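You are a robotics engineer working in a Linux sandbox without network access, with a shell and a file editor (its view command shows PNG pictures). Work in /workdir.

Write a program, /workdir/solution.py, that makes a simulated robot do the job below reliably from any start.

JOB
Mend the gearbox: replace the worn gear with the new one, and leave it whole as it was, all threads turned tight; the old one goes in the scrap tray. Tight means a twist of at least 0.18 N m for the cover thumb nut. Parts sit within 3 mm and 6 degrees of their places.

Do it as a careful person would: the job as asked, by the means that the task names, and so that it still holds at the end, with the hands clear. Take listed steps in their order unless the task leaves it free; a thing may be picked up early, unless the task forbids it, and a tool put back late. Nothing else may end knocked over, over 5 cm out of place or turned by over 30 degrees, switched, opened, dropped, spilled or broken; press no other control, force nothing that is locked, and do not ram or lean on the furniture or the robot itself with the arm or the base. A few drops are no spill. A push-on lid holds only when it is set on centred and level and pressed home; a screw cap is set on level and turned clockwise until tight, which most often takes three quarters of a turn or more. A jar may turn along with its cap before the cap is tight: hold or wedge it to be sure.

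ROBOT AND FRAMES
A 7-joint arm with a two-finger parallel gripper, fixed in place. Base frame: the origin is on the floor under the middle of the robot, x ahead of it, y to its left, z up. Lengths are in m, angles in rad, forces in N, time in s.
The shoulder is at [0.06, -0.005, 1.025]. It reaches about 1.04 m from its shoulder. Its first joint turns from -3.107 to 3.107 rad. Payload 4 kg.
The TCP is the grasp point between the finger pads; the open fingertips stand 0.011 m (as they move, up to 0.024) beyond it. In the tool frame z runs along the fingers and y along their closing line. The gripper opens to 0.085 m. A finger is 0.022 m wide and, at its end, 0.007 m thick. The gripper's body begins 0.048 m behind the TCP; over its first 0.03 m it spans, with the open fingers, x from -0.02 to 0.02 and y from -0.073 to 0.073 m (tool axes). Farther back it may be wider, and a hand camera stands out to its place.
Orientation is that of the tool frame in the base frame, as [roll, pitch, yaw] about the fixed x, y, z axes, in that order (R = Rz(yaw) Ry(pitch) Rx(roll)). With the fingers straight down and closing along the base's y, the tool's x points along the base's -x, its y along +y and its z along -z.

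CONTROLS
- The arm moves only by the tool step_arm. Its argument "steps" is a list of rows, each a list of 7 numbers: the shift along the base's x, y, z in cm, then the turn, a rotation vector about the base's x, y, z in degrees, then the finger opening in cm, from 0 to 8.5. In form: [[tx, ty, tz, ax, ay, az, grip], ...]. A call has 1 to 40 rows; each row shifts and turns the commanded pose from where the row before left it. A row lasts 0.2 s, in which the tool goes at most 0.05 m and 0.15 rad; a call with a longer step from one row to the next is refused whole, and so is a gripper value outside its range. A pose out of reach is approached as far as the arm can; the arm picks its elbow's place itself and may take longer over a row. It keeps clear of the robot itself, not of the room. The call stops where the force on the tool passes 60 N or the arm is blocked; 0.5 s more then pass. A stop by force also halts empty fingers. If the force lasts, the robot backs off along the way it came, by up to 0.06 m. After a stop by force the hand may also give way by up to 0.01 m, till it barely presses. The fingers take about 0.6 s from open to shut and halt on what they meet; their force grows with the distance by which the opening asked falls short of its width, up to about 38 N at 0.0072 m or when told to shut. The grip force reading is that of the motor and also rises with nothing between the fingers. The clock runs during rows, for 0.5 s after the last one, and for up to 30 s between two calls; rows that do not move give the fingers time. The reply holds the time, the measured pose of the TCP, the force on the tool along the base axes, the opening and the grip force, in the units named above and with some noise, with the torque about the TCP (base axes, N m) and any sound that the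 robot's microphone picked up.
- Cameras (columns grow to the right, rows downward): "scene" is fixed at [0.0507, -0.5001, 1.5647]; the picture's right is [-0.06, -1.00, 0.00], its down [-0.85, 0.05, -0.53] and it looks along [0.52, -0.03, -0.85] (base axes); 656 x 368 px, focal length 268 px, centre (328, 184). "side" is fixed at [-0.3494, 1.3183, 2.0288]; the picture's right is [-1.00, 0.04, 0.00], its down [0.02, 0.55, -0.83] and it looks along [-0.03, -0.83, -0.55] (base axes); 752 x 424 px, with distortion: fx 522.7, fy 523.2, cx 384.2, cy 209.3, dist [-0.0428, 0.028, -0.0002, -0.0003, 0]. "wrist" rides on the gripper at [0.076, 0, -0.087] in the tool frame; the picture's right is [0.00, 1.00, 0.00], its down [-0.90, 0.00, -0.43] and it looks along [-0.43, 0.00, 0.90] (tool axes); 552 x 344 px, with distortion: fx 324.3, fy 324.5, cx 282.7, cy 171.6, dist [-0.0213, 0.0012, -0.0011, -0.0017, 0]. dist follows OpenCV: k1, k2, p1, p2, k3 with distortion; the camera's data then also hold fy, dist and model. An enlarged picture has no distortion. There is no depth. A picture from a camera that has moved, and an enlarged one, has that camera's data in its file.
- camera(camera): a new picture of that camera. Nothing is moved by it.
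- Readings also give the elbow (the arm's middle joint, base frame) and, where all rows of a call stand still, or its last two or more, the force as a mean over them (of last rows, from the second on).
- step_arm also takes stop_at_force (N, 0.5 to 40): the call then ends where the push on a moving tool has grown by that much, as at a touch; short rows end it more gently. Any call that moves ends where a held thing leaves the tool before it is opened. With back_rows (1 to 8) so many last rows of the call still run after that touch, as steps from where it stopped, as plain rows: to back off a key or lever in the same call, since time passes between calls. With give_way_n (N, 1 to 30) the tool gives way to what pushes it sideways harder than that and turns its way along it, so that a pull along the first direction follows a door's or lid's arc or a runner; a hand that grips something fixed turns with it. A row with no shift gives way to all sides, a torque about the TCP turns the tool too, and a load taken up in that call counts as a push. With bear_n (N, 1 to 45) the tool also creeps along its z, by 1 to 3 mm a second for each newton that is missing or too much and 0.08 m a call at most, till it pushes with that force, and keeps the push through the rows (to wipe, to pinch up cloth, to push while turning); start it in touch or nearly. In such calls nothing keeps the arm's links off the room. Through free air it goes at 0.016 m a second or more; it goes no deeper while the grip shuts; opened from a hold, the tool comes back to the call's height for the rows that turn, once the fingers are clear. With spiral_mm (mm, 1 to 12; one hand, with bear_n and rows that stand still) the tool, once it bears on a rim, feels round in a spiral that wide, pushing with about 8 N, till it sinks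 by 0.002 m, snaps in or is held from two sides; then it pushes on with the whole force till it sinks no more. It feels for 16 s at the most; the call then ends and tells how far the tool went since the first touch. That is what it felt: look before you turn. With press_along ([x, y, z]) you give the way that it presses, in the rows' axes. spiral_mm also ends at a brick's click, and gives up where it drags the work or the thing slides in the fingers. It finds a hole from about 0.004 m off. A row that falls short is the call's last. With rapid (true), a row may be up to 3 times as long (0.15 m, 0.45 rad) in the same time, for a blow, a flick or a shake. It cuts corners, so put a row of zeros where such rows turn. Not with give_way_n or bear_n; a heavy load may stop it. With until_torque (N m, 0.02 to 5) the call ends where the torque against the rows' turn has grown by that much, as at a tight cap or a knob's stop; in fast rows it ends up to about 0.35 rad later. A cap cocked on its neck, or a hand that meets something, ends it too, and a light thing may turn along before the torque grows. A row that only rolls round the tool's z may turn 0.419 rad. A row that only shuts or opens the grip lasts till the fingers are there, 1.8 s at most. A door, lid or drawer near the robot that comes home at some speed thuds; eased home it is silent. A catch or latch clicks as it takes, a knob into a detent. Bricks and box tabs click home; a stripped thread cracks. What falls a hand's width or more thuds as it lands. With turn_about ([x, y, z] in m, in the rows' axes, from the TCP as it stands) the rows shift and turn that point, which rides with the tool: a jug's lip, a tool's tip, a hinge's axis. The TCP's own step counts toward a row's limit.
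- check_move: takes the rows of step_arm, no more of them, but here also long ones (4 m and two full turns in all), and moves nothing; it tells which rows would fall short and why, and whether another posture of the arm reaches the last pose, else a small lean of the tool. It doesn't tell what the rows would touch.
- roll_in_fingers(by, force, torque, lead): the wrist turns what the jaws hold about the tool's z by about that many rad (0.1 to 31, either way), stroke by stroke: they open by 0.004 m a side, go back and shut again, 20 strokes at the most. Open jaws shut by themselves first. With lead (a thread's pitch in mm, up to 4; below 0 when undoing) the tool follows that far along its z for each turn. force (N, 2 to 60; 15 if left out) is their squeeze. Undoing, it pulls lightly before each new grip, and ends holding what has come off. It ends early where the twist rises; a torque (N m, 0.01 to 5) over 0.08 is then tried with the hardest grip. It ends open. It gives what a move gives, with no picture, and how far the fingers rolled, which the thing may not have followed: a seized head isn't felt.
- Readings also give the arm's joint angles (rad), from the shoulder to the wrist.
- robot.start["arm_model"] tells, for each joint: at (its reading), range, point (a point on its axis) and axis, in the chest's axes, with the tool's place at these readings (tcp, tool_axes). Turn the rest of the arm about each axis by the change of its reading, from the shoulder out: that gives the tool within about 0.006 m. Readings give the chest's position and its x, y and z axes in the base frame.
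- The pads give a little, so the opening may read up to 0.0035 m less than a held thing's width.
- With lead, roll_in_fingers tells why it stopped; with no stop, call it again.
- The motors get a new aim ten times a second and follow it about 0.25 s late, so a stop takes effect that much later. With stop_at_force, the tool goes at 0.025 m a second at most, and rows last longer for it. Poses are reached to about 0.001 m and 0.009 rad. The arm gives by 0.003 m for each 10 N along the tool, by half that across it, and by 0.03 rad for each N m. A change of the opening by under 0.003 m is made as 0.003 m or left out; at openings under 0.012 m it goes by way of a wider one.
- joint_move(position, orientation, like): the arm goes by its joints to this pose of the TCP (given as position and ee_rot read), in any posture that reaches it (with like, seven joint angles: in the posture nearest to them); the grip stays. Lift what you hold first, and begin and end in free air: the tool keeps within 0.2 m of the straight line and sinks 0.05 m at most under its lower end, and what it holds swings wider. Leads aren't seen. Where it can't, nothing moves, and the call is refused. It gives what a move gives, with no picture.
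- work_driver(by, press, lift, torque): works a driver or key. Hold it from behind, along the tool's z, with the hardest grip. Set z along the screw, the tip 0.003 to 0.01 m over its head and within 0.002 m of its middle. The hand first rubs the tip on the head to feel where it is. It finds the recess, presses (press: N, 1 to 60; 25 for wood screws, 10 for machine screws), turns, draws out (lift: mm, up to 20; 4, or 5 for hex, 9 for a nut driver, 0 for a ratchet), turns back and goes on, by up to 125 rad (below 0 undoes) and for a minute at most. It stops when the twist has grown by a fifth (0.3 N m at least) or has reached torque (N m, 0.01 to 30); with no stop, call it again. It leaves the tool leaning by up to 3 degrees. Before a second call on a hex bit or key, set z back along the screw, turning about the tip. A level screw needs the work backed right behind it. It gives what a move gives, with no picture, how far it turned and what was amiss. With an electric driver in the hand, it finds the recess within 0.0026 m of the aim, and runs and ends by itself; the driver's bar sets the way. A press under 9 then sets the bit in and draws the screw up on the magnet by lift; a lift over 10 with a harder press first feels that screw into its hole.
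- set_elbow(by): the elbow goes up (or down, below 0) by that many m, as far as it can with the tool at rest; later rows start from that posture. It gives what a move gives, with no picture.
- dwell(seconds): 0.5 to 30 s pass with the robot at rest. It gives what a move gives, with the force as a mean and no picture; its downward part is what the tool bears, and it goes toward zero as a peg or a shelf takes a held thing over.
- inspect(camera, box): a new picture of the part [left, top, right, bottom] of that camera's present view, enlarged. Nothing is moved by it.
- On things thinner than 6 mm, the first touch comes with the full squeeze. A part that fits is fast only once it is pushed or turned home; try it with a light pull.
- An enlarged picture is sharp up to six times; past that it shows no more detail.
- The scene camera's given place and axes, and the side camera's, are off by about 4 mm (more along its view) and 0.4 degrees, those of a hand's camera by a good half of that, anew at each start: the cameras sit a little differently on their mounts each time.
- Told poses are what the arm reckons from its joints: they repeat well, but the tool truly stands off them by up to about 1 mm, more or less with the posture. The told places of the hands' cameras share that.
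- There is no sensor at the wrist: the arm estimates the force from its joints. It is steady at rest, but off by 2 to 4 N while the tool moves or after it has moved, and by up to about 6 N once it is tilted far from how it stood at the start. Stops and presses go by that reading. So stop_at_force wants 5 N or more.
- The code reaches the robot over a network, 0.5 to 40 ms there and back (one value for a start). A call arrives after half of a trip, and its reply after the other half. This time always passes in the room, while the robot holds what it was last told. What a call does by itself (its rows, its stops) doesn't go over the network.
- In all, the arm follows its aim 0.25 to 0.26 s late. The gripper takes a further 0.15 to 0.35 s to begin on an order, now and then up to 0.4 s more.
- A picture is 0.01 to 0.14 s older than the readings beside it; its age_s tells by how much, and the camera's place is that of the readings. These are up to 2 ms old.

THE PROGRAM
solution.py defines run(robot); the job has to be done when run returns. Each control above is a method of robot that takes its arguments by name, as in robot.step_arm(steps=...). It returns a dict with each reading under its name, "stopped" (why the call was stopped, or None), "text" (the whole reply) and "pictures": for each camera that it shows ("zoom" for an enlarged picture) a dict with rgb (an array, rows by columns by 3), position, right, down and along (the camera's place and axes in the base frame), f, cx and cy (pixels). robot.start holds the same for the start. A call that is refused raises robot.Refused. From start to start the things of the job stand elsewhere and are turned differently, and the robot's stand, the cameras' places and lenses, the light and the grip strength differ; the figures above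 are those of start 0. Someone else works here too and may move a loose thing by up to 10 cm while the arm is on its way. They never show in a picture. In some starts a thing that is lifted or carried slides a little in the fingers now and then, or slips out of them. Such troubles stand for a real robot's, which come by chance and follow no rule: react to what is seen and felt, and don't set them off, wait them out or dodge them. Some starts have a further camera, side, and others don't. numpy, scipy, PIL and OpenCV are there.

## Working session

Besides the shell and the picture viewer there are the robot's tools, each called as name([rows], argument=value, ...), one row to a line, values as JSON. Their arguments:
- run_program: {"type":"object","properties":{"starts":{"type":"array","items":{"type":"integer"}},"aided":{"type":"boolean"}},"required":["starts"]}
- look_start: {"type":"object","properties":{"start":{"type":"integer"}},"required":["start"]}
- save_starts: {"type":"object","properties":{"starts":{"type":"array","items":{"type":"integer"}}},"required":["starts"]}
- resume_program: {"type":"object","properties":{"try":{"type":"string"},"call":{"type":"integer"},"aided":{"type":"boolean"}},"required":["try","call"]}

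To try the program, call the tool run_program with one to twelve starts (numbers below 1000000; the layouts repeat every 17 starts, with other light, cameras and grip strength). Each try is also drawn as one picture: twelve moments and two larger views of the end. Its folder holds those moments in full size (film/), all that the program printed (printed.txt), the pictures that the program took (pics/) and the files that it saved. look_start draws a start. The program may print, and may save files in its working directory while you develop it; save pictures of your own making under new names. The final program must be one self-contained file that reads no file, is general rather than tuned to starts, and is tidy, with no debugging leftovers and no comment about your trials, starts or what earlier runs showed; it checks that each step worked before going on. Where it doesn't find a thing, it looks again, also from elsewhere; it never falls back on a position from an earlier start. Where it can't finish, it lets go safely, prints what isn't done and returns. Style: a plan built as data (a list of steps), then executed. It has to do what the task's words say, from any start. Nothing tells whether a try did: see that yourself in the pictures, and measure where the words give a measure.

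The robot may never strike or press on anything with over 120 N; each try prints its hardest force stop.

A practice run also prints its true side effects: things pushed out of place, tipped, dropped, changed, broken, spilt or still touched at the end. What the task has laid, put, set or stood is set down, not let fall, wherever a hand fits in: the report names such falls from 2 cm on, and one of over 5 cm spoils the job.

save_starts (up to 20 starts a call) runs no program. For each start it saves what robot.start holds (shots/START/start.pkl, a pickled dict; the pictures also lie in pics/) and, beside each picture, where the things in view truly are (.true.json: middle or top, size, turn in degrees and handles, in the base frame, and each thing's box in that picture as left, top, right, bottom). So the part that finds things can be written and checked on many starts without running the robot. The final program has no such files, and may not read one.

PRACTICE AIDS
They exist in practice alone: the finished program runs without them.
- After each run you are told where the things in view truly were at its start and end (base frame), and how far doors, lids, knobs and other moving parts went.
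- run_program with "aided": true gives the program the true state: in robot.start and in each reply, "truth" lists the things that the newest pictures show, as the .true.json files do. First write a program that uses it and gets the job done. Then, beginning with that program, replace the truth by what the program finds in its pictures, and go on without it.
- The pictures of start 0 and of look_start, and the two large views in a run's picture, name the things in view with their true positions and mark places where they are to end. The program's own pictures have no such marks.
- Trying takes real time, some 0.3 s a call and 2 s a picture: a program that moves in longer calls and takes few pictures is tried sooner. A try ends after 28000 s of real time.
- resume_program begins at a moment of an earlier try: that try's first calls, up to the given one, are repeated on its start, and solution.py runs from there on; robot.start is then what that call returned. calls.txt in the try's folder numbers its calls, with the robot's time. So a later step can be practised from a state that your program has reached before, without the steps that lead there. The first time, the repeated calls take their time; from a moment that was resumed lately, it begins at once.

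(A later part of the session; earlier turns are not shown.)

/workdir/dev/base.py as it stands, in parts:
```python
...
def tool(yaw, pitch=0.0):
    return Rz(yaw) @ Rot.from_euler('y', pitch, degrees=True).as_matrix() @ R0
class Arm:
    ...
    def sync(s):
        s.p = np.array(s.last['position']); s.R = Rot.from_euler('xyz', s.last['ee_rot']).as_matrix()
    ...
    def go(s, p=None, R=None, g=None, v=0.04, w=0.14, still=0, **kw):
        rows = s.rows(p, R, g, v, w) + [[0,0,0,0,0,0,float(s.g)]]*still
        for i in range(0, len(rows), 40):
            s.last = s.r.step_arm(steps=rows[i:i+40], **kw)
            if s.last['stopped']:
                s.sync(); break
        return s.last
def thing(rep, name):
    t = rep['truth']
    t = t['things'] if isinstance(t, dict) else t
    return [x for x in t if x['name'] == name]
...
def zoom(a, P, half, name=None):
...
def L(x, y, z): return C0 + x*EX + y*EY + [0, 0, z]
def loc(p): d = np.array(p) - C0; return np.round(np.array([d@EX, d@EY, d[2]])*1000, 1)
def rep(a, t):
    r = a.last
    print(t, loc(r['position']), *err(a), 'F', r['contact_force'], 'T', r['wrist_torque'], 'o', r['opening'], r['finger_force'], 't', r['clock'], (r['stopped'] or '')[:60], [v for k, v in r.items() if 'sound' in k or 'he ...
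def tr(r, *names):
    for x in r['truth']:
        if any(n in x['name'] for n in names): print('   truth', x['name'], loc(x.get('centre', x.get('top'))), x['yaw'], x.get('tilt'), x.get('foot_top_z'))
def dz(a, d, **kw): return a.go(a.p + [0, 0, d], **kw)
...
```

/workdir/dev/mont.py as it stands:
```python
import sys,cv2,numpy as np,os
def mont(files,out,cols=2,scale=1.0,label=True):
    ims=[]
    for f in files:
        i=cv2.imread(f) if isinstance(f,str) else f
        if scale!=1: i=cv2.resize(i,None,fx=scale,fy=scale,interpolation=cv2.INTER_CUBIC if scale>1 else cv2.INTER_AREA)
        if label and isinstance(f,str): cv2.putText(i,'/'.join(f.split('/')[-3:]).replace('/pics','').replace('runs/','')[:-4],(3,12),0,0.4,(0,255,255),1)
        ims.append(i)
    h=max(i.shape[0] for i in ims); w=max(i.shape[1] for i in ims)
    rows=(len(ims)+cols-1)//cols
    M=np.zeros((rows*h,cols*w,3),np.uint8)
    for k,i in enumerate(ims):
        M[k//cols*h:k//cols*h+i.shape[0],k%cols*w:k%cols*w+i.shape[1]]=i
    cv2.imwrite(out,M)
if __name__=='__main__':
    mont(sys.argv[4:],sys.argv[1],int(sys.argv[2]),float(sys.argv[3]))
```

```bash
cd /workdir; cut -c1-200 runs/018_start0/printed.txt | grep -v "756. \]" | sed 's/truth //; s/stopped in row/sir/; s/the force on the tool.*//' 
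```

```text
nut [140.6 -99.9 776.8] [-0.5 -0.1 -0.2] [0.18 0.04 0.21] F [1.0, -0.5, 3.4] T [0.17, 0.07, 0.03] o 0.0269 38.0 t 646.4  []
nut on [ 33.5 -56.2 934.9] [0. 0. 0.] [0. 0. 0.] F [1.6, 2.3, -0.6] T [0.1, 0.18, -0.21] o 0.0262 38.2 t 659.6 sir 4: 
   ice cream churn [ -0.5  -2.8 827. ] -136.0 0 [0.748, 0.906]
   cover thumb nut [ 32.8 -57.2 914. ] -91.0 0 [0.906, 0.922]
turn -315 yaw 325.1 err 0.26 z 0.9343 F [2.6, 0.2, -3.5] Tz -0.24 o 0.025  []
turn -315 yaw 324.9 err 0.09 z 0.9348 F [-4.4, 4.9, 1.5] Tz -0.04 o 0.025  []
turn -315 yaw 324.8 err -0.02 z 0.934 F [0.3, 0.6, 2.5] Tz -0.08 o 0.025  []
turn -315 yaw 325.1 err 0.32 z 0.9331 F [0.5, 0.5, 5.3] Tz -0.15 o 0.025  []
turn -315 yaw 325.1 err 0.32 z 0.9321 F [1.8, 0.2, 3.6] Tz -0.07 o 0.025  []
   ice cream churn [  0.9  -2.8 827. ] -135.0 0 [0.748, 0.906]
   cover thumb nut [ 34.9 -56.5 909. ] 123.0 0 [0.901, 0.917]
turn -10 yaw 269.9 err 0.09 z 0.9321 F [1.7, -0.3, 1.7] Tz -0.13 o 0.025  []
turn -10 yaw 260.0 err 0.18 z 0.932 F [2.5, 1.4, 4.8] Tz -0.13 o 0.025  []
turn -10 yaw 250.0 err 0.21 z 0.932 F [-1.8, -1.3, 2.5] Tz -0.04 o 0.025  []
   ice cream churn [  0.9  -2.8 827. ] -135.0 0 [0.748, 0.907]
   cover thumb nut [ 34.9 -56.5 909. ] 93.0 0 [0.901, 0.917]
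turn -10 yaw 240.2 err 0.41 z 0.932 F [-2.7, -0.4, 2.7] Tz -0.05 o 0.025  []
turn -10 yaw 229.9 err 0.1 z 0.9319 F [-3.1, 1.0, 1.2] Tz 0.08 o 0.025  []
turn -10 yaw 220.2 err 0.41 z 0.9318 F [-0.8, -0.4, 2.5] Tz -0.04 o 0.025  []
   ice cream churn [  0.9  -2.8 827. ] -135.0 0 [0.748, 0.907]
   cover thumb nut [ 34.9 -56.5 909. ] 63.0 0 [0.901, 0.917]
turn -10 yaw 210.0 err 0.21 z 0.9318 F [-3.2, -0.4, 2.8] Tz 0.12 o 0.025  []
turn -10 yaw 199.9 err 0.13 z 0.9318 F [-2.1, -2.9, 3.0] Tz -0.07 o 0.025  []
turn -10 yaw 190.1 err 0.27 z 0.9319 F [-2.5, 0.2, 3.1] Tz -0.1 o 0.025  []
   ice cream churn [  0.9  -2.8 827. ] -135.0 0 [0.748, 0.907]
   cover thumb nut [ 34.9 -56.5 909. ] 33.0 0 [0.901, 0.917]
turn -10 yaw 180.2 err 0.36 z 0.9319 F [-3.2, 0.3, 0.9] Tz -0.09 o 0.025  []
turn -10 yaw 170.0 err 0.22 z 0.9319 F [-1.6, 3.9, 4.8] Tz -0.1 o 0.025  []
turn -10 yaw 160.0 err 0.19 z 0.9318 F [-0.3, 0.5, 4.1] Tz -0.12 o 0.025  []
   ice cream churn [  0.2  -2.1 827. ] -135.0 0 [0.748, 0.906]
   cover thumb nut [ 34.9 -56.5 909. ] 3.0 0 [0.901, 0.917]
turn -10 yaw 150.2 err 0.4 z 0.9315 F [-2.4, 0.8, 3.4] Tz -0.12 o 0.025  []
turn -10 yaw 139.9 err 0.08 z 0.9315 F [-1.6, 1.0, 2.0] Tz -0.02 o 0.025  []
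turn -10 yaw 130.3 err 0.51 z 0.9314 F [-2.7, 1.9, 4.4] Tz 0.05 o 0.025  []
   ice cream churn [  0.2  -2.1 827. ] -135.0 0 [0.748, 0.906]
   cover thumb nut [ 34.9 -56.5 909. ] -27.0 0 [0.901, 0.917]
turn -10 yaw 120.5 err 0.72 z 0.9314 F [-3.1, 0.7, 4.0] Tz 0.09 o 0.025  []
turn -10 yaw 110.4 err 0.58 z 0.9316 F [-2.7, 1.5, 2.5] Tz 0.24 o 0.0253  []
turn -10 yaw 101.2 err 1.41 z 0.9316 F [-0.3, 1.1, 4.1] Tz 0.24 o 0.0253  []
   ice cream churn [  0.2  -2.1 827. ] -135.0 0 [0.748, 0.906]
   cover thumb nut [ 34.9 -56.5 909. ] -54.0 0 [0.901, 0.917]
turn -10 yaw 90.5 err 0.69 z 0.9315 F [0.1, -1.3, 1.7] Tz 0.24 o 0.0262  []
turn -10 yaw 80.4 err 0.55 z 0.9316 F [-0.3, 0.6, 3.6] Tz 0.26 o 0.0269  []
turn -10 yaw 70.1 err 0.3 z 0.9316 F [-0.3, -0.1, 2.7] Tz 0.06 o 0.0262  []
   ice cream churn [  0.2  -2.1 827. ] -135.0 0 [0.748, 0.906]
   cover thumb nut [ 34.9 -56.5 909. ] -55.0 0 [0.901, 0.917]
turn -10 yaw 59.9 err 0.04 z 0.9318 F [-0.6, -0.4, 3.4] Tz -0.14 o 0.0253  []
turn -10 yaw 51.1 err 1.28 z 0.9315 F [0.0, -0.7, 1.2] Tz 0.3 o 0.0256  []
turn -10 yaw 40.4 err 0.56 z 0.9314 F [-0.7, -0.3, 0.9] Tz 0.19 o 0.0269  []
   ice cream churn [  0.2  -2.1 827. ] -135.0 0 [0.748, 0.907]
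   cover thumb nut [ 34.9 -56.5 909. ] -56.0 0 [0.901, 0.917]
turn -10 yaw 30.1 err 0.3 z 0.9314 F [-0.5, 0.2, 3.4] Tz 0.1 o 0.0269  []
turn -10 yaw 19.9 err 0.05 z 0.9315 F [0.6, 2.6, 2.1] Tz -0.1 o 0.0259  []
turn -10 yaw 10.7 err 0.88 z 0.9317 F [0.2, 2.1, 3.5] Tz 0.33 o 0.0253  []
   ice cream churn [  0.2  -2.1 827. ] -135.0 0 [0.748, 0.906]
   cover thumb nut [ 34.9 -56.5 909. ] -56.0 0 [0.901, 0.917]
turn -10 yaw 0.6 err 0.8 z 0.9316 F [-0.6, 3.0, 2.5] Tz 0.41 o 0.0262  []
turn -10 yaw 350.4 err 0.59 z 0.9316 F [0.8, 2.3, 1.9] Tz 0.28 o 0.0269  []
turn -10 yaw 340.1 err 0.28 z 0.9316 F [1.6, 1.0, 3.3] Tz -0.08 o 0.0269  []
   ice cream churn [  0.2  -2.1 827. ] -135.0 0 [0.748, 0.906]
   cover thumb nut [ 34.9 -56.5 909. ] -57.0 0 [0.901, 0.917]
   twist 0.05 -0.1 -0.15
   ice cream churn [  0.2  -2.1 827. ] -135.0 0 [0.748, 0.906]
nut [-139.4 -129.1  776.9] [-0.1 -0.4 -0.1] [-0.04 -0.12  0.2 ] F [2.1, -2.7, 2.8] T [0.38, 0.36, -0.11] o 0.025 37.4 t 769.2  []
nut on [-61.6 -14.3 929.9] [0. 0. 0.] [0. 0. 0.] F [1.3, 0.5, 5.0] T [-0.2, 0.3, 0.02] o 0.0 25.6 t 782.5 sir 7: 
   ice cream churn [  0.2  -2.1 827. ] -135.0 0 [0.748, 0.906]
   cover thumb nut [ 34.9 -56.5 909. ] -57.0 0 [0.901, 0.917]
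turn -315 yaw 324.8 err -0.31 z 0.9299 F [2.3, 1.7, 5.9] Tz -0.21 o 0.0  []
turn -315 yaw 256.2 err 0.0 z 0.9299 F [2.2, 0.5, 4.1] Tz -0.17 o 0.0 sir 2: the held thing left the tool; the commanded pose is  []
turn -315 yaw 325.5 err 0.0 z 0.93 F [1.4, -1.5, 4.3] Tz -0.14 o 0.0 sir 2: the held thing left the tool; the commanded pose is  []
turn -315 yaw 337.6 err 0.0 z 0.93 F [0.9, 0.2, 2.4] Tz -0.05 o 0.0 sir 1: the held thing left the tool; the commanded pose is  []
turn -315 yaw 31.5 err 53.92 z 0.9299 F [1.9, -0.1, 6.1] Tz 0.02 o 0.0  []
   ice cream churn [  0.2  -2.1 827. ] -135.0 0 [0.748, 0.906]
   cover thumb nut [ 34.9 -56.5 909. ] -57.0 0 [0.901, 0.917]
turn -100 yaw 246.7 err 54.13 z 0.9296 F [4.3, -4.9, 2.2] Tz 0.01 o 0.0349  []
clock: 838.9
position: [0.4928, -0.4244, 0.929]
ee_rot: [-3.134, 0.0, 1.164]
contact_force: [0.8, 0.0, 1.4]
mean force: [0.82, -0.09, 1.42]
wrist_torque: [0.02, 0.17, -0.05]
opening: 0.0
finger_force: 30.7
joint angles: [-1.066, 0.913, -0.737, 0.997, 0.571, 1.417, 1.623]
elbow: [0.2141, -0.293, 1.2849]
chest position: [-0.0002, 0.0001, 1.0248]
chest axes: [[1.0, 0.0, 0.0], [0.0, 1.0, 0.0], [0.0, 0.0, 1.0]]
fingers rolled: 0.0
strokes: 0
stopped: the jaws are shut, and hold nothing
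   ice cream churn [-16.7 -16.2 827. ] -119.0 0 [0.748, 0.906]
   cover thumb nut [ 30.6 -59.3 909. ] -40.0 0 [0.901, 0.917]
   ice cream churn [-16.7 -16.2 827. ] -119.0 0 [0.748, 0.906]
   brass drive pinion [  2.3  25.5 897. ] -110.0 0 [0.862, 0.931]
collar [165.3 -39.8 774. ] [ 0.3 -0.1  0. ] [0.4  0.1  0.31] F [1.3, 0.9, 2.2] T [-0.14, 0.31, -0.17] o 0.0301 37.7 t 851.1  []
collar 0.002 [  3.4  25.6 938.2] [0. 0. 0.] [0. 0. 0.] F [1.0, 1.1, 4.9] T [-0.09, 0.17, -0.11] o 0.0301 38.0 t 860.2 sir 8: 
   ice cream churn [-16.7 -16.2 827. ] -119.0 0 [0.748, 0.906]
   orange spacer collar [  3.8  25.5 918. ] -131.0 0 [0.912, 0.924]
collar 0.001 [  3.5  25.7 938.5] [0. 0. 0.] [0. 0. 0.] F [-0.4, 0.4, 2.8] T [-0.09, -0.09, -0.04] o 0.0301 38.1 t 864.0 sir 8: 
   ice cream churn [-16.7 -16.2 827. ] -119.0 0 [0.748, 0.906]
   orange spacer collar [  3.8  25.5 918. ] -132.0 0 [0.912, 0.925]
collar over [  4.3  25.2 940.3] [-0.9 -0.5 -0.2] [-0.18  0.1  -0.09] F [1.6, -0.9, 3.3] T [0.02, 0.17, -0.05] o 0.0301 38.3 t 865.8  []
collar [  3.1  24.5 927.2] [0. 0. 0.] [0. 0. 0.] F [2.6, 0.3, 9.9] T [-0.07, -0.05, -0.04] o 0.0301 38.0 t 883.8  []
     TEXT None | ]]
   ice cream churn [-16.7 -16.2 827. ] -119.0 0 [0.748, 0.906]
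   orange spacer collar [  2.3  25.5 907. ] -130.0 0 [0.901, 0.913]
crank [-169.7   -0.3  773.2] [-0.6 -0.2 -0.3] [-0.2   0.1  -0.24] F [1.0, 1.0, 3.6] T [-0.24, 0.12, 0.0] o 0.0221 37.7 t 895.3  []
   ice cream churn [-16.7 -16.2 827. ] -119.0 0 [0.748, 0.906]
   brass drive pinion [  2.3  25.5 897. ] -107.0 0 [0.862, 0.931]
   ice cream churn [-16.7 -16.2 827. ] -119.0 0 [0.748, 0.906]
   red churn crank [-32.3  26.2 981. ] -136.0 1 [0.958, 1.003]
crank 0.001 0 [  3.6  25.8 951.4] [0. 0. 0.] [0. 0. 0.] F [1.0, -2.1, 0.4] T [0.17, 0.43, -0.17] o 0.0221 37.7 t 904.5 sir 6: 
   ice cream churn [-16.7 -16.2 827. ] -119.0 0 [0.748, 0.906]
   red churn crank [-26.6   9.2 947. ] -107.0 1 [0.925, 0.969]
   ice cream churn [-16.7 -16.2 827. ] -119.0 0 [0.748, 0.906]
   brass drive pinion [  2.3  25.5 897. ] -107.0 0 [0.862, 0.931]
crank 0 8 [  2.7  25.3 956.5] [0. 0. 0.] [0. 0. 0.] F [0.0, -1.8, 2.6] T [0.25, -0.03, 0.0] o 0.0221 37.8 t 907.7 sir 5: 
   ice cream churn [-16.7 -16.2 827. ] -119.0 0 [0.748, 0.906]
   red churn crank [-25.2   5.  952. ] -99.0 1 [0.93, 0.975]
   ice cream churn [-16.7 -16.2 827. ] -119.0 0 [0.748, 0.906]
   brass drive pinion [  2.3  25.5 897. ] -107.0 0 [0.862, 0.932]
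crank 0 4 [  1.9  26.2 956.6] [0. 0. 0.] [0. 0. 0.] F [1.5, -1.2, 4.6] T [0.09, 0.37, -0.26] o 0.0221 37.4 t 910.9 sir 5: 
   ice cream churn [-16.7 -16.2 827. ] -119.0 0 [0.748, 0.906]
   red churn crank [-27.4   7.1 952. ] -102.0 1 [0.93, 0.975]
   ice cream churn [-16.7 -16.2 827. ] -119.0 0 [0.748, 0.906]
   brass drive pinion [  2.3  25.5 897. ] -107.0 0 [0.862, 0.932]
crank 0 0 [  2.7  25.6 956. ] [0. 0. 0.] [0. 0. 0.] F [2.0, 0.0, 1.9] T [0.02, 0.27, -0.06] o 0.0221 37.4 t 914.1 sir 5: 
   ice cream churn [-16.7 -16.2 827. ] -119.0 0 [0.748, 0.906]
   red churn crank [-28.1   9.2 952. ] -107.0 1 [0.93, 0.974]
   ice cream churn [-16.7 -16.2 827. ] -119.0 0 [0.748, 0.906]
   brass drive pinion [  2.3  25.5 897. ] -107.0 0 [0.862, 0.932]
crank over [  1.8  24.8 959. ] [-0.1  0.9  1. ] [-0.11  0.16 -0.52] F [1.3, -1.4, 0.7] T [0.21, 0.16, -0.17] o 0.0221 37.9 t 915.8  []
crank [  5.6  25.8 939.2] [0. 0. 0.] [0. 0. 0.] F [-0.4, -1.4, 3.2] T [0.18, -0.1, -0.1] o 0.0221 38.4 t 924.1 sir 2: it sank and bears again, or is held from t []
     TEXT sir 2: it sank and bears again, or is held from two sides; the commanded pose is now the measured one | ]]
sir 2: it sank and bears again, or is held from two sides; the commanded pose is now the measured one
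   ice cream churn [-16.7 -16.2 827. ] -119.0 0 [0.748, 0.906]
   red churn crank [-29.5  26.2 935. ] -135.0 1 [0.913, 0.958]
   brass drive pinion [  1.6  24.8 897. ] -134.0 2 [0.862, 0.932]
   red churn crank [-33.   24.1 932. ] -134.0 6 [0.906, 0.959]
cap [165.1  20.1 774.3] [-0.2  0.1 -0.2] [ 0.07 -0.11  0.01] F [0.5, 0.3, 2.9] T [-0.15, 0.14, -0.03] o 0.0208 38.2 t 934.5  []
cap 0.001 [  2.9  25.8 952.3] [0. 0. 0.] [0. 0. 0.] F [-1.5, -0.9, 4.0] T [0.16, -0.17, -0.04] o 0.0208 38.2 t 942.2 sir 8: 
   ice cream churn [-16.7 -16.2 827. ] -119.0 0 [0.748, 0.906]
   black crank cap [  1.6  26.2 934. ] -134.0 0 [0.926, 0.942]
cap 0 [  1.8  25.7 952.4] [0. 0. 0.] [0. 0. 0.] F [2.3, -0.8, 5.3] T [0.4, 0.25, -0.07] o 0.0208 37.9 t 946.2 sir 8: 
   ice cream churn [-16.7 -16.2 827. ] -119.0 0 [0.748, 0.906]
   black crank cap [  0.9  25.5 934. ] -134.0 0 [0.926, 0.942]
press [  2.7  25.7 951.7] [-0.6 -0.7 11.3] [-0.73 -0.24  0.  ] F [-0.3, -0.6, 19.1] T [0.28, 0.14, -0.05] o 0.0208 37.5 t 948.2  []
   ice cream churn [-16.7 -16.2 827. ] -119.0 0 [0.748, 0.906]
   black crank cap [  1.6  26.2 933. ] -134.0 1 [0.925, 0.942]
   ice cream churn [-16.7 -16.2 827. ] -119.0 0 [0.748, 0.906]
   new gear [-16.7 -16.2 874. ] -121.0 0 [0.862, 0.886]
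   green double gear [ 31.3  -3.5 877. ] -112.0 0 [0.862, 0.893]
   brass drive pinion [  1.6  24.8 897. ] -134.0 2 [0.862, 0.932]
   clear gear cover [-12.5 -20.4 907. ] -119.0 0 [0.896, 0.919]
   orange spacer collar [  1.6  24.8 907. ] -132.0 0 [0.901, 0.913]
   red churn crank [-33.7  24.8 932. ] -134.0 7 [0.906, 0.959]
   cover thumb nut [ 30.6 -59.3 909. ] -40.0 0 [0.901, 0.917]
   black crank cap [  0.2  24.8 934. ] -134.0 2 [0.925, 0.942]
   worn gear [-271.3   34.7  760. ] -134.0 0 [0.748, 0.772]
   icream scrap [297.2 -71.4 752. ] -142.0 None None
   churn leaflet [ -1.2 279.4 881. ] -135.0 0 [0.748, 1.013]
```

```bash
cd /workdir; awk '$2>760 && $2<790' runs/018_start0/calls.txt; awk '$2>643 && $2<661' runs/018_start0/calls.txt; ls runs/018_start0/film; ls runs/018_start0/pics | head -40
```

```text
484 760.4 s step_arm
485 764.8 s step_arm
486 765.7 s step_arm
487 766.6 s step_arm
488 767.9 s step_arm
489 769.2 s step_arm
490 770.4 s step_arm
491 773.9 s step_arm
492 778.2 s step_arm
493 779.4 s step_arm
494 780.3 s step_arm
495 782.5 s step_arm
496 782.5 s inspect
497 787.8 s step_arm
498 789.3 s step_arm
408 643.9 s step_arm
409 645.2 s step_arm
410 646.4 s step_arm
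411 648.0 s step_arm
412 652.0 s step_arm
413 656.3 s step_arm
414 657.4 s step_arm
415 658.3 s step_arm
416 659.6 s step_arm
417 659.6 s inspect
00_633s.png
01_672s.png
02_672s.png
03_710s.png
04_748s.png
05_788s.png
06_788s.png
07_831s.png
08_884s.png
09_931s.png
10_931s.png
11_951s.png
461_zoom.json
461_zoom.png
477_zoom.json
477_zoom.png
500_zoom.json
500_zoom.png
504_zoom.json
504_zoom.png
508_zoom.json
508_zoom.png
512_zoom.json
512_zoom.png
516_zoom.json
516_zoom.png
520_zoom.json
520_zoom.png
524_zoom.json
524_zoom.png
528_zoom.json
528_zoom.png
532_zoom.json
532_zoom.png
537_zoom.json
537_zoom.png
541_zoom.json
541_zoom.png
546_zoom.json
546_zoom.png
559_zoom.json
559_zoom.png
592_zoom.json
592_zoom.png
596_zoom.json
596_zoom.png
599_zoom.json
599_zoom.png
610_zoom.json
610_zoom.png
614_zoom.json
614_zoom.png
```

View /workdir/runs/018_start0/film.png

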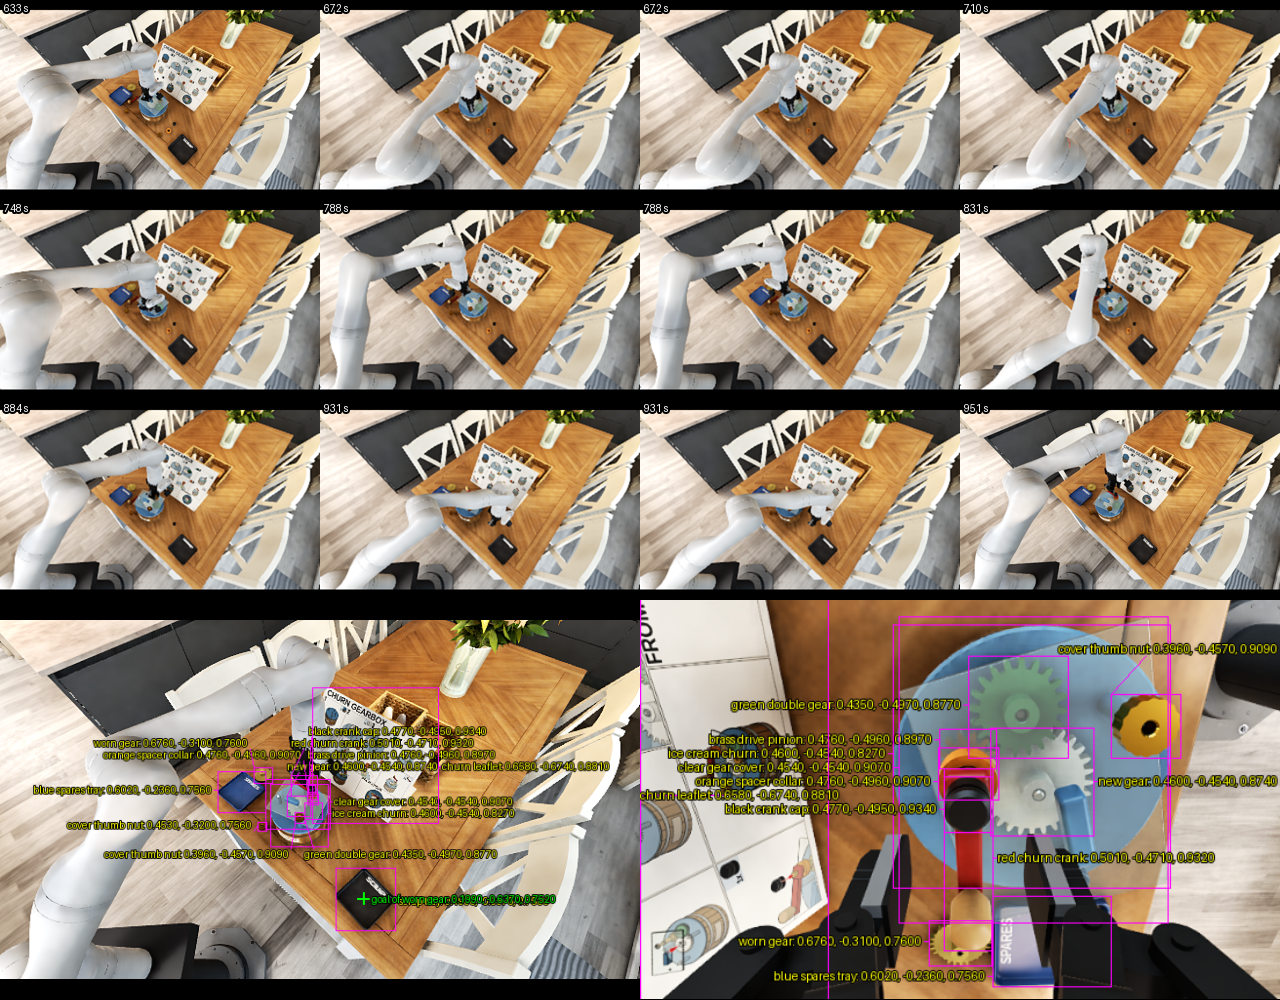

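```bash
cd /workdir; sed -n '/^np.set_print/,$p' runs/005_start0/solution.py | head -30; cut -c1-200 runs/005_start0/printed.txt | head -50; python3 - <<'E'
import json,glob
for s in range(17):
    t=json.load(open(glob.glob(f'/workdir/shots/{s}/pics/*scene*.true.json')[0]))
    print(s,[(x['name'][:9],x.get('tilt'),x.get('foot_top_z')) for x in t['things'] if 'crank' in x['name'] or 'pinion' in x['name']], t['time_s'])
E
```

```text
at cap [ 28.7  34.4 951.6] [-0.02 -0.19  0.6 ] [ 0.02  0.02 -0.1 ] F [2.4, 0.4, 4.8] T [-0.03, 0.47, -0.29] o 0.0397 0.1 t 8.0  []
shut [ 28.6  34.5 951.6] [ 0.08 -0.19  0.6 ] [ 0.02  0.02 -0.1 ] F [2.3, -0.2, 5.2] T [0.05, 0.44, -0.29] o 0.0208 37.3 t 9.1  []
clock: 9.1
position: [0.4638, -0.5219, 0.9516]
ee_rot: [3.141, 0.0, -2.358]
contact_force: [2.3, -0.2, 5.2]
mean force: [2.35, 0.05, 5.02]
wrist_torque: [0.05, 0.44, -0.29]
opening: 0.0208
finger_force: 37.3
joint angles: [-0.613, 1.133, 1.356, 0.651, -1.138, 1.792, -1.093]
elbow: [0.368, -0.2291, 1.1969]
joints allow a turn about the tool's z of: [1.92, -4.189]
chest position: [-0.0002, 0.0001, 1.0248]
chest axes: [[1.0, 0.0, 0.0], [0.0, 1.0, 0.0], [0.0, 0.0, 1.0]]
pull [ 28.6  34.5 951.6] [ 0.08 -0.19 -0.9 ] [ 0.02  0.02 -0.1 ] F [2.3, -0.2, 3.3] T [0.04, 0.44, -0.31] o 0.0208 37.7 t 9.8  []
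pull [ 28.4  34.4 954.3] [0.18 0.01 0.3 ] [ 0.02  0.02 -0.1 ] F [1.7, -0.7, 2.3] T [0.03, 0.38, -0.25] o 0.0208 37.6 t 10.6  []
pull [ 28.4  34.6 955.1] [ 0.28 -0.09 -0.4 ] [ 0.02  0.02 -0.1 ] F [2.1, -0.3, 2.7] T [-0.04, 0.44, -0.26] o 0.0208 37.7 t 11.3  []
pull [ 28.3  34.6 956.9] [ 0.38 -0.09 -0.1 ] [ 0.02  0.02 -0.1 ] F [0.6, -2.5, 2.3] T [0.29, 0.28, -0.28] o 0.0208 37.7 t 12.0  []
pull [ 28.2  34.7 958.7] [ 0.48 -0.09  0.2 ] [ 0.02  0.02 -0.1 ] F [1.6, -0.4, 0.2] T [-0.04, 0.47, -0.24] o 0.0208 38.0 t 12.8  []
pull [ 28.4  34.4 960.3] [0.08 0.01 0.3 ] [ 0.02 -0.15 -0.1 ] F [2.4, -0.9, 0.0] T [0.12, 0.38, -0.24] o 0.0208 37.5 t 13.5  []
pull [ 28.4  34.6 960.7] [ 0.28 -0.09 -0.8 ] [ 0.02  0.02 -0.1 ] F [1.8, -1.2, 0.3] T [0.12, 0.33, -0.22] o 0.0208 37.9 t 14.2  []
pull [ 28.4  34.7 962.9] [ 0.38 -0.19 -0.1 ] [ 0.02  0.02 -0.1 ] F [1.6, -0.2, -0.3] T [-0.03, 0.39, -0.28] o 0.0208 38.2 t 14.9  []
pull [ 28.6  34.6 964.7] [ 0.18 -0.29  0.2 ] [ 0.02  0.02 -0.1 ] F [2.0, -0.7, 0.4] T [0.1, 0.56, -0.37] o 0.0208 38.1 t 15.7  []
pull [ 28.2  34.3 966.4] [0.18 0.21 0.4 ] [ 0.02 -0.15 -0.1 ] F [1.6, -3.5, -0.5] T [0.52, 0.49, -0.44] o 0.0208 38.0 t 16.4  []
pull [ 28.2  34.6 966.7] [ 0.48  0.01 -0.8 ] [ 0.02  0.02 -0.1 ] F [1.7, -1.9, -1.1] T [0.35, 0.41, -0.41] o 0.0208 37.8 t 17.1  []
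pull [ 28.4  34.6 967.9] [ 0.28 -0.19 -1.1 ] [ 0.02  0.02 -0.1 ] F [1.1, -0.9, -2.1] T [0.17, 0.3, -0.35] o 0.0208 37.4 t 17.8  []
   truth ice cream churn [-5.00e-01  1.00e-01  8.27e+02] -135.0 0 [0.748, 0.906]
   truth brass drive pinion [ 29.2  34.  897. ] -133.0 2 [0.862, 0.932]
   truth red churn crank [ -6.8  33.3 932. ] -133.0 7 [0.905, 0.959]
   truth black crank cap [ 27.1  33.3 971. ] -135.0 2 [0.963, 0.98]
   truth churn leaflet [ -1.2 279.4 881. ] -135.0 0 [0.748, 1.013]
over [-153.5   43.5  811. ] [-2.14 -7.05 26.  ] [-4.1   2.   -1.02] F [-3.8, 1.6, 39.1] T [-1.65, 2.23, -0.31] o 0.0208 37.5 t 22.6  []
STOP stopped in row 3: the force on the tool changed by as much as was asked; the commanded pose now lies on the row's line, as far along as the tool got
touch [-155.    44.4  808.3] [0. 0. 0.] [0. 0. 0.] F [1.1, 0.6, 2.8] T [-0.06, 0.02, -0.13] o 0.0208 38.0 t 23.6 stopped in row 3: the force on the tool changed by as much as was asked; the commanded 
open [-154.4   44.4  809.1] [-0.4 -0.4  0.8] [ 0.2   0.04 -0.01] F [1.7, 1.3, 3.6] T [-0.11, 0.06, -0.15] o 0.04 0.1 t 25.1  []
   truth black crank cap [-121.4   41.8  756. ] 38.0 180 [0.748, 0.764]
   truth brass drive pinion [ 29.2  34.  897. ] -124.0 2 [0.862, 0.932]
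   truth red churn crank [ -6.8  27.6 932. ] -123.0 8 [0.904, 0.959]
   truth black crank cap [-121.4   41.8  756. ] 38.0 180 [0.748, 0.764]
at crank [ 29.6  33.6 939.8] [-1.32 -0.29  1.3 ] [ 0.24 -0.17 -0.06] F [0.7, -0.5, 3.7] T [0.14, 0.15, -0.25] o 0.0397 0.0 t 30.6  []
shut [ 30.7  34.4 939.8] [-1.52 -1.59  1.3 ] [ 0.2  -0.13 -0.18] F [-0.4, -0.9, 3.4] T [0.13, 0.19, -0.33] o 0.0224 38.0 t 31.7  []
pull [ 30.7  34.2 942.3] [-1.62 -1.49  0.8 ] [ 0.2  -0.13 -0.18] F [1.9, -0.6, 1.8] T [0.14, 0.47, -0.27] o 0.0224 37.4 t 32.5  []
pull [ 30.3  33.6 945.6] [-1.82 -0.79  1.1 ] [ 0.2  -0.13 -0.18] F [1.3, -0.7, 0.6] T [0.03, 0.36, -0.19] o 0.0221 37.1 t 33.2  []
pull [ 30.1  33.8 949.1] [-1.52 -0.79  1.6 ] [ 0.12 -0.12 -0.06] F [-0.1, -0.6, 1.4] T [0.14, 0.0, -0.11] o 0.0221 38.1 t 33.9  []
pull [ 30.4  33.9 951.9] [-1.62 -1.09  1.4 ] [ 0.08 -0.16 -0.17] F [1.3, -1.1, 1.1] T [0.27, 0.17, -0.15] o 0.0221 37.4 t 34.6  []
pull [ 30.6  34.1 955. ] [-1.62 -1.39  1.5 ] [ 0.2  -0.13 -0.18] F [1.2, -0.8, 2.2] T [0.29, 0.14, -0.23] o 0.0221 37.6 t 35.4  []
pull [ 30.6  33.9 958.3] [-1.72 -1.19  1.8 ] [ 0.2  -0.13 -0.18] F [2.5, -0.4, 2.5] T [0.15, 0.33, -0.16] o 0.0221 38.2 t 36.1  []
pull [ 30.8  33.9 961.1] [-1.92 -1.39  1.6 ] [ 0.2  -0.13 -0.18] F [1.3, -0.3, 1.3] T [0.13, 0.16, -0.24] o 0.0221 37.7 t 36.8  []
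pull [ 30.4  34.1 963.9] [-1.52 -1.19  1.4 ] [ 0.2  -0.13 -0.06] F [-0.4, -1.5, 0.5] T [0.24, -0.07, -0.19] o 0.0221 37.8 t 37.5  []
0 [('brass dri', 2, [0.862, 0.932]), ('red churn', 3, [0.91, 0.958]), ('black cra', 2, [0.924, 0.941])] 0.0
1 [('brass dri', 2, [0.862, 0.932]), ('red churn', 3, [0.91, 0.958]), ('black cra', 2, [0.924, 0.941])] 0.0
2 [('brass dri', 2, [0.862, 0.932]), ('red churn', 3, [0.91, 0.958]), ('black cra', 2, [0.924, 0.941])] 0.0
3 [('brass dri', 2, [0.862, 0.932]), ('red churn', 3, [0.91, 0.958]), ('black cra', 2, [0.924, 0.941])] 0.0
4 [('brass dri', 2, [0.862, 0.932]), ('red churn', 3, [0.91, 0.958]), ('black cra', 2, [0.924, 0.941])] 0.0
5 [('brass dri', 2, [0.862, 0.932]), ('red churn', 3, [0.91, 0.958]), ('black cra', 2, [0.924, 0.941])] 0.0
6 [('brass dri', 2, [0.862, 0.932]), ('red churn', 3, [0.91, 0.958]), ('black cra', 2, [0.924, 0.941])] 0.0
7 [('brass dri', 2, [0.862, 0.932]), ('red churn', 3, [0.91, 0.958]), ('black cra', 2, [0.924, 0.941])] 0.0
8 [('brass dri', 2, [0.862, 0.932]), ('red churn', 3, [0.91, 0.958]), ('black cra', 2, [0.924, 0.941])] 0.0
9 [('brass dri', 2, [0.862, 0.932]), ('red churn', 3, [0.91, 0.958]), ('black cra', 2, [0.924, 0.941])] 0.0
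10 [('brass dri', 2, [0.862, 0.932]), ('red churn', 3, [0.91, 0.958]), ('black cra', 2, [0.924, 0.941])] 0.0
11 [('brass dri', 2, [0.862, 0.932]), ('red churn', 3, [0.91, 0.958]), ('black cra', 2, [0.924, 0.941])] 0.0
12 [('brass dri', 2, [0.862, 0.932]), ('red churn', 3, [0.91, 0.958]), ('black cra', 2, [0.924, 0.941])] 0.0
13 [('brass dri', 2, [0.862, 0.932]), ('red churn', 3, [0.91, 0.958]), ('black cra', 2, [0.924, 0.941])] 0.0
14 [('brass dri', 2, [0.862, 0.932]), ('red churn', 3, [0.91, 0.958]), ('black cra', 2, [0.924, 0.941])] 0.0
15 [('brass dri', 2, [0.862, 0.932]), ('red churn', 3, [0.91, 0.958]), ('black cra', 2, [0.924, 0.941])] 0.0
16 [('brass dri', 2, [0.862, 0.932]), ('red churn', 3, [0.91, 0.958]), ('black cra', 2, [0.924, 0.941])] 0.0
```

```bash
cd /workdir; python3 dev/mont.py view/a.png 3 1 runs/018_start0/{crank_hand,crank_on,done}.png runs/005_start0/{cap_before,cap_hand,crank_before,crank_hand,collar_before}.png runs/003_start0/pics/01[5-8]*.png; ls runs/003_start0/pics
```

```text
000_scene.json
000_scene.png
000_side.json
000_side.png
000_wrist.json
000_wrist.png
002_wrist.json
002_wrist.png
003_zoom.json
003_zoom.png
004_zoom.json
004_zoom.png
005_zoom.json
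005_zoom.png
006_zoom.json
006_zoom.png
007_zoom.json
007_zoom.png
008_zoom.json
008_zoom.png
009_zoom.json
009_zoom.png
010_zoom.json
010_zoom.png
011_zoom.json
011_zoom.png
015_wrist.json
015_wrist.png
016_zoom.json
016_zoom.png
017_zoom.json
017_zoom.png
018_zoom.json
018_zoom.png
```

View /workdir/view/a.png

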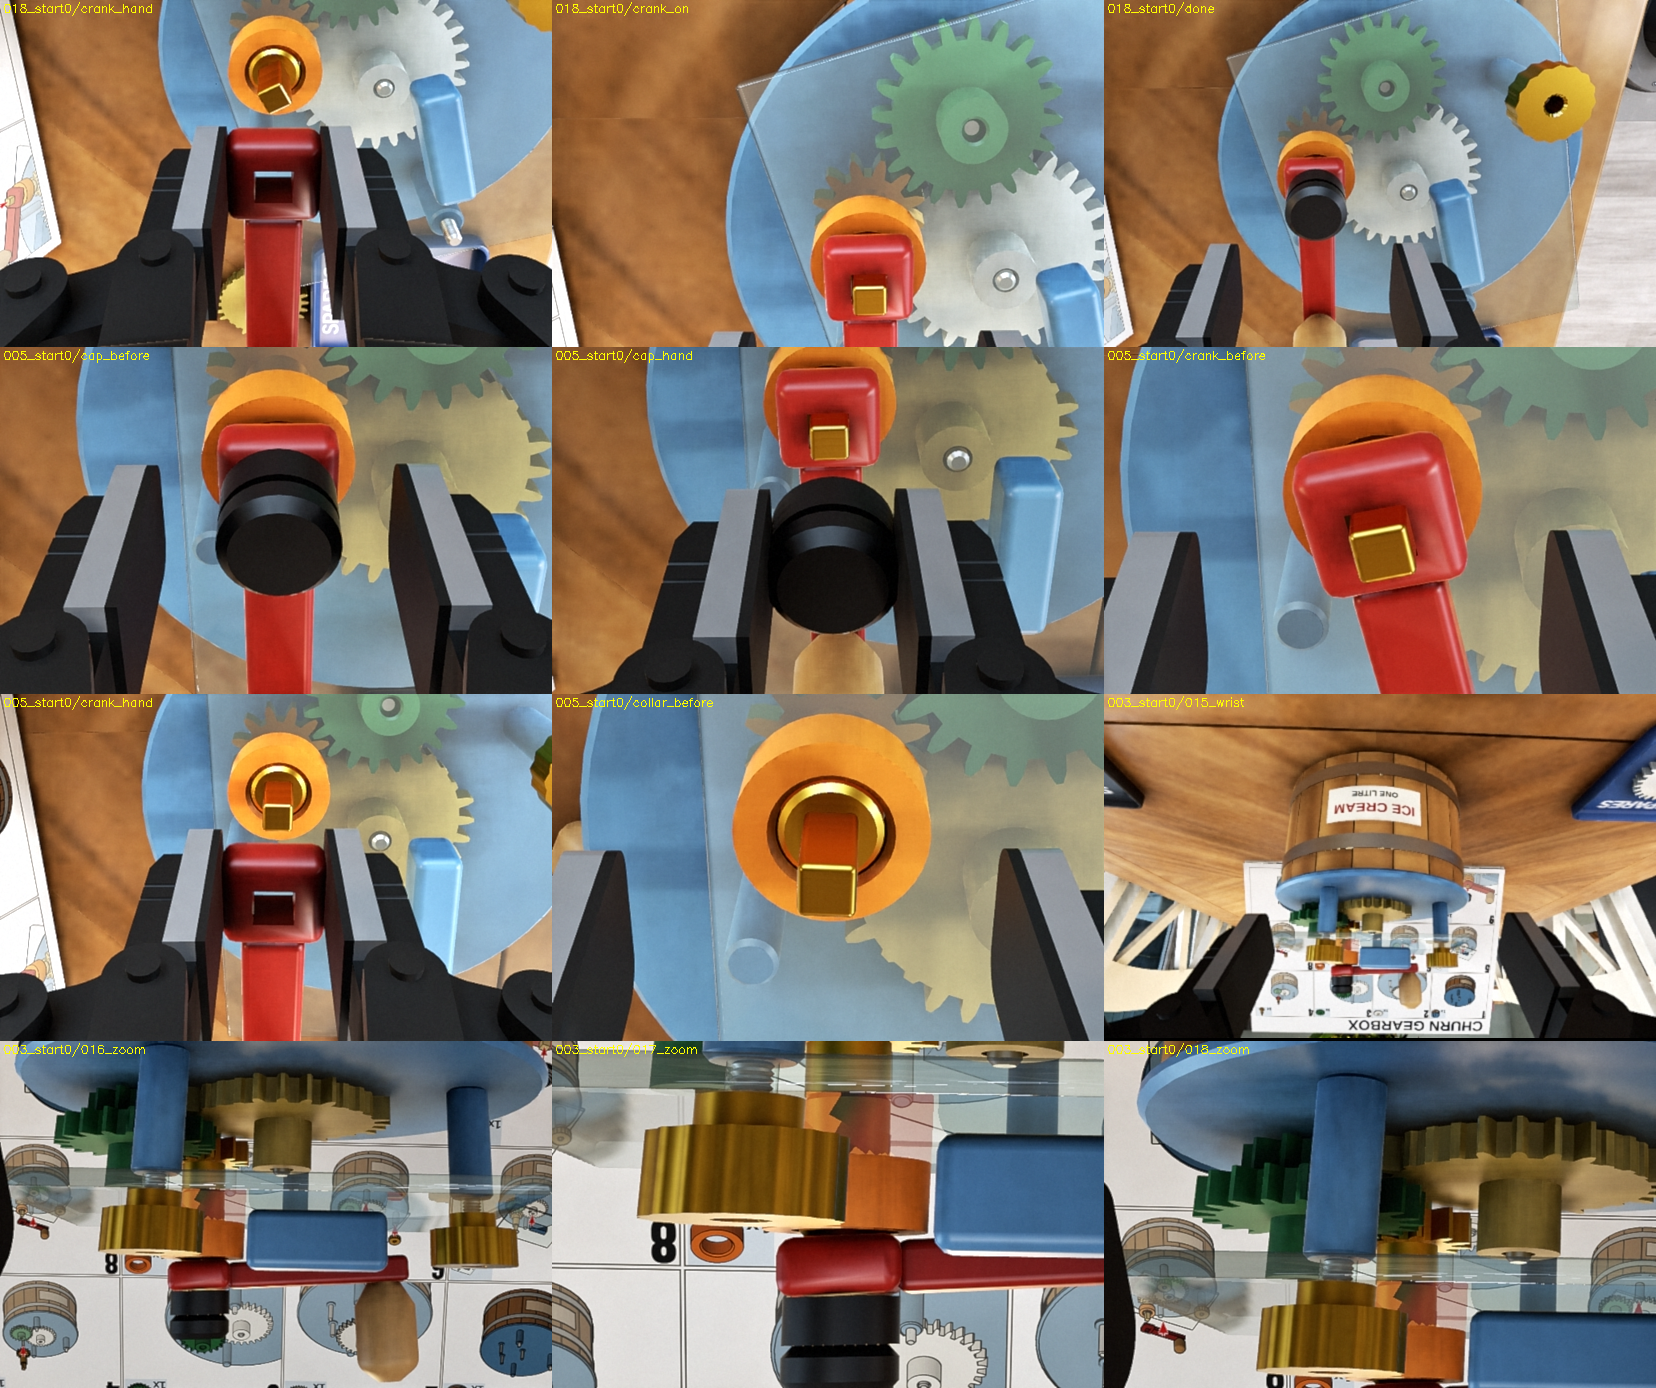

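```bash
cd /workdir; cat dev/base.py > solution.py; cat >> solution.py <<'E'
def run(robot):
    global C0
    a = Arm(robot)
    C0 = np.array([*thing(robot.start, 'ice cream churn')[0]['centre'][:2], 0])
    a.go([*a.p[:2], max(a.p[2], 1.06)])
    yaw0 = (math.degrees(a.last['ee_rot'][2]) + 180 + 90) % 360 - 90
    a.go(L(0, -0.02, 1.06), tool((yaw0 + 135)/2)); a.go(R=tool(135), still=1)
    zoom(a, L(0, 0, 0.88), 1, 'far')
    a.go(L(0, 0, 0.99), still=1); zoom(a, L(0, 0, 0.88), 1, 'near_135')
    a.go(R=tool(225), still=1); zoom(a, L(0, 0, 0.88), 1, 'near_225')
    a.go(R=tool(135)); a.go(R=tool(45), still=1); r = zoom(a, L(0, 0, 0.88), 1, 'near_45')
    P = np.array(thing(r, 'black crank cap')[0]['centre']); px, py, _ = loc(P)/1000
    a.go(L(px, py, 0.99), g=4.0, still=1); zoom(a, P, 0.04, 'cap_before')
    a.go(L(px, py, 0.951), v=0.015); a.go(g=0); rep(a, 'cap')
    for k in range(9):
        dz(a, 0.012 if k == 0 else 0.003); rep(a, 'pull')
        if k in (0, 8): tr(zoom(a, a.p - [0, 0, 0.02], 0.04, f'pull{k}'), 'cap', 'pinion', 'crank', 'cream churn')
    a.go(L(px, py, 0.95), v=0.003, stop_at_force=5); rep(a, 'touch')
    for f in (12, 25, 40):
        a.last = robot.step_arm(steps=[[0]*7]*8, bear_n=f); a.sync(); rep(a, f'bear {f}')
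        tr(zoom(a, a.p - [0, 0, 0.02], 0.04, f'bear{f}'), 'cap', 'pinion', 'crank')
    a.go(g=4.0, still=2); a.go(L(px, py, 0.99)); tr(zoom(a, P, 0.04, 'after'), 'cap', 'pinion', 'crank', 'cream churn')
E
```

```text
(no output)
```

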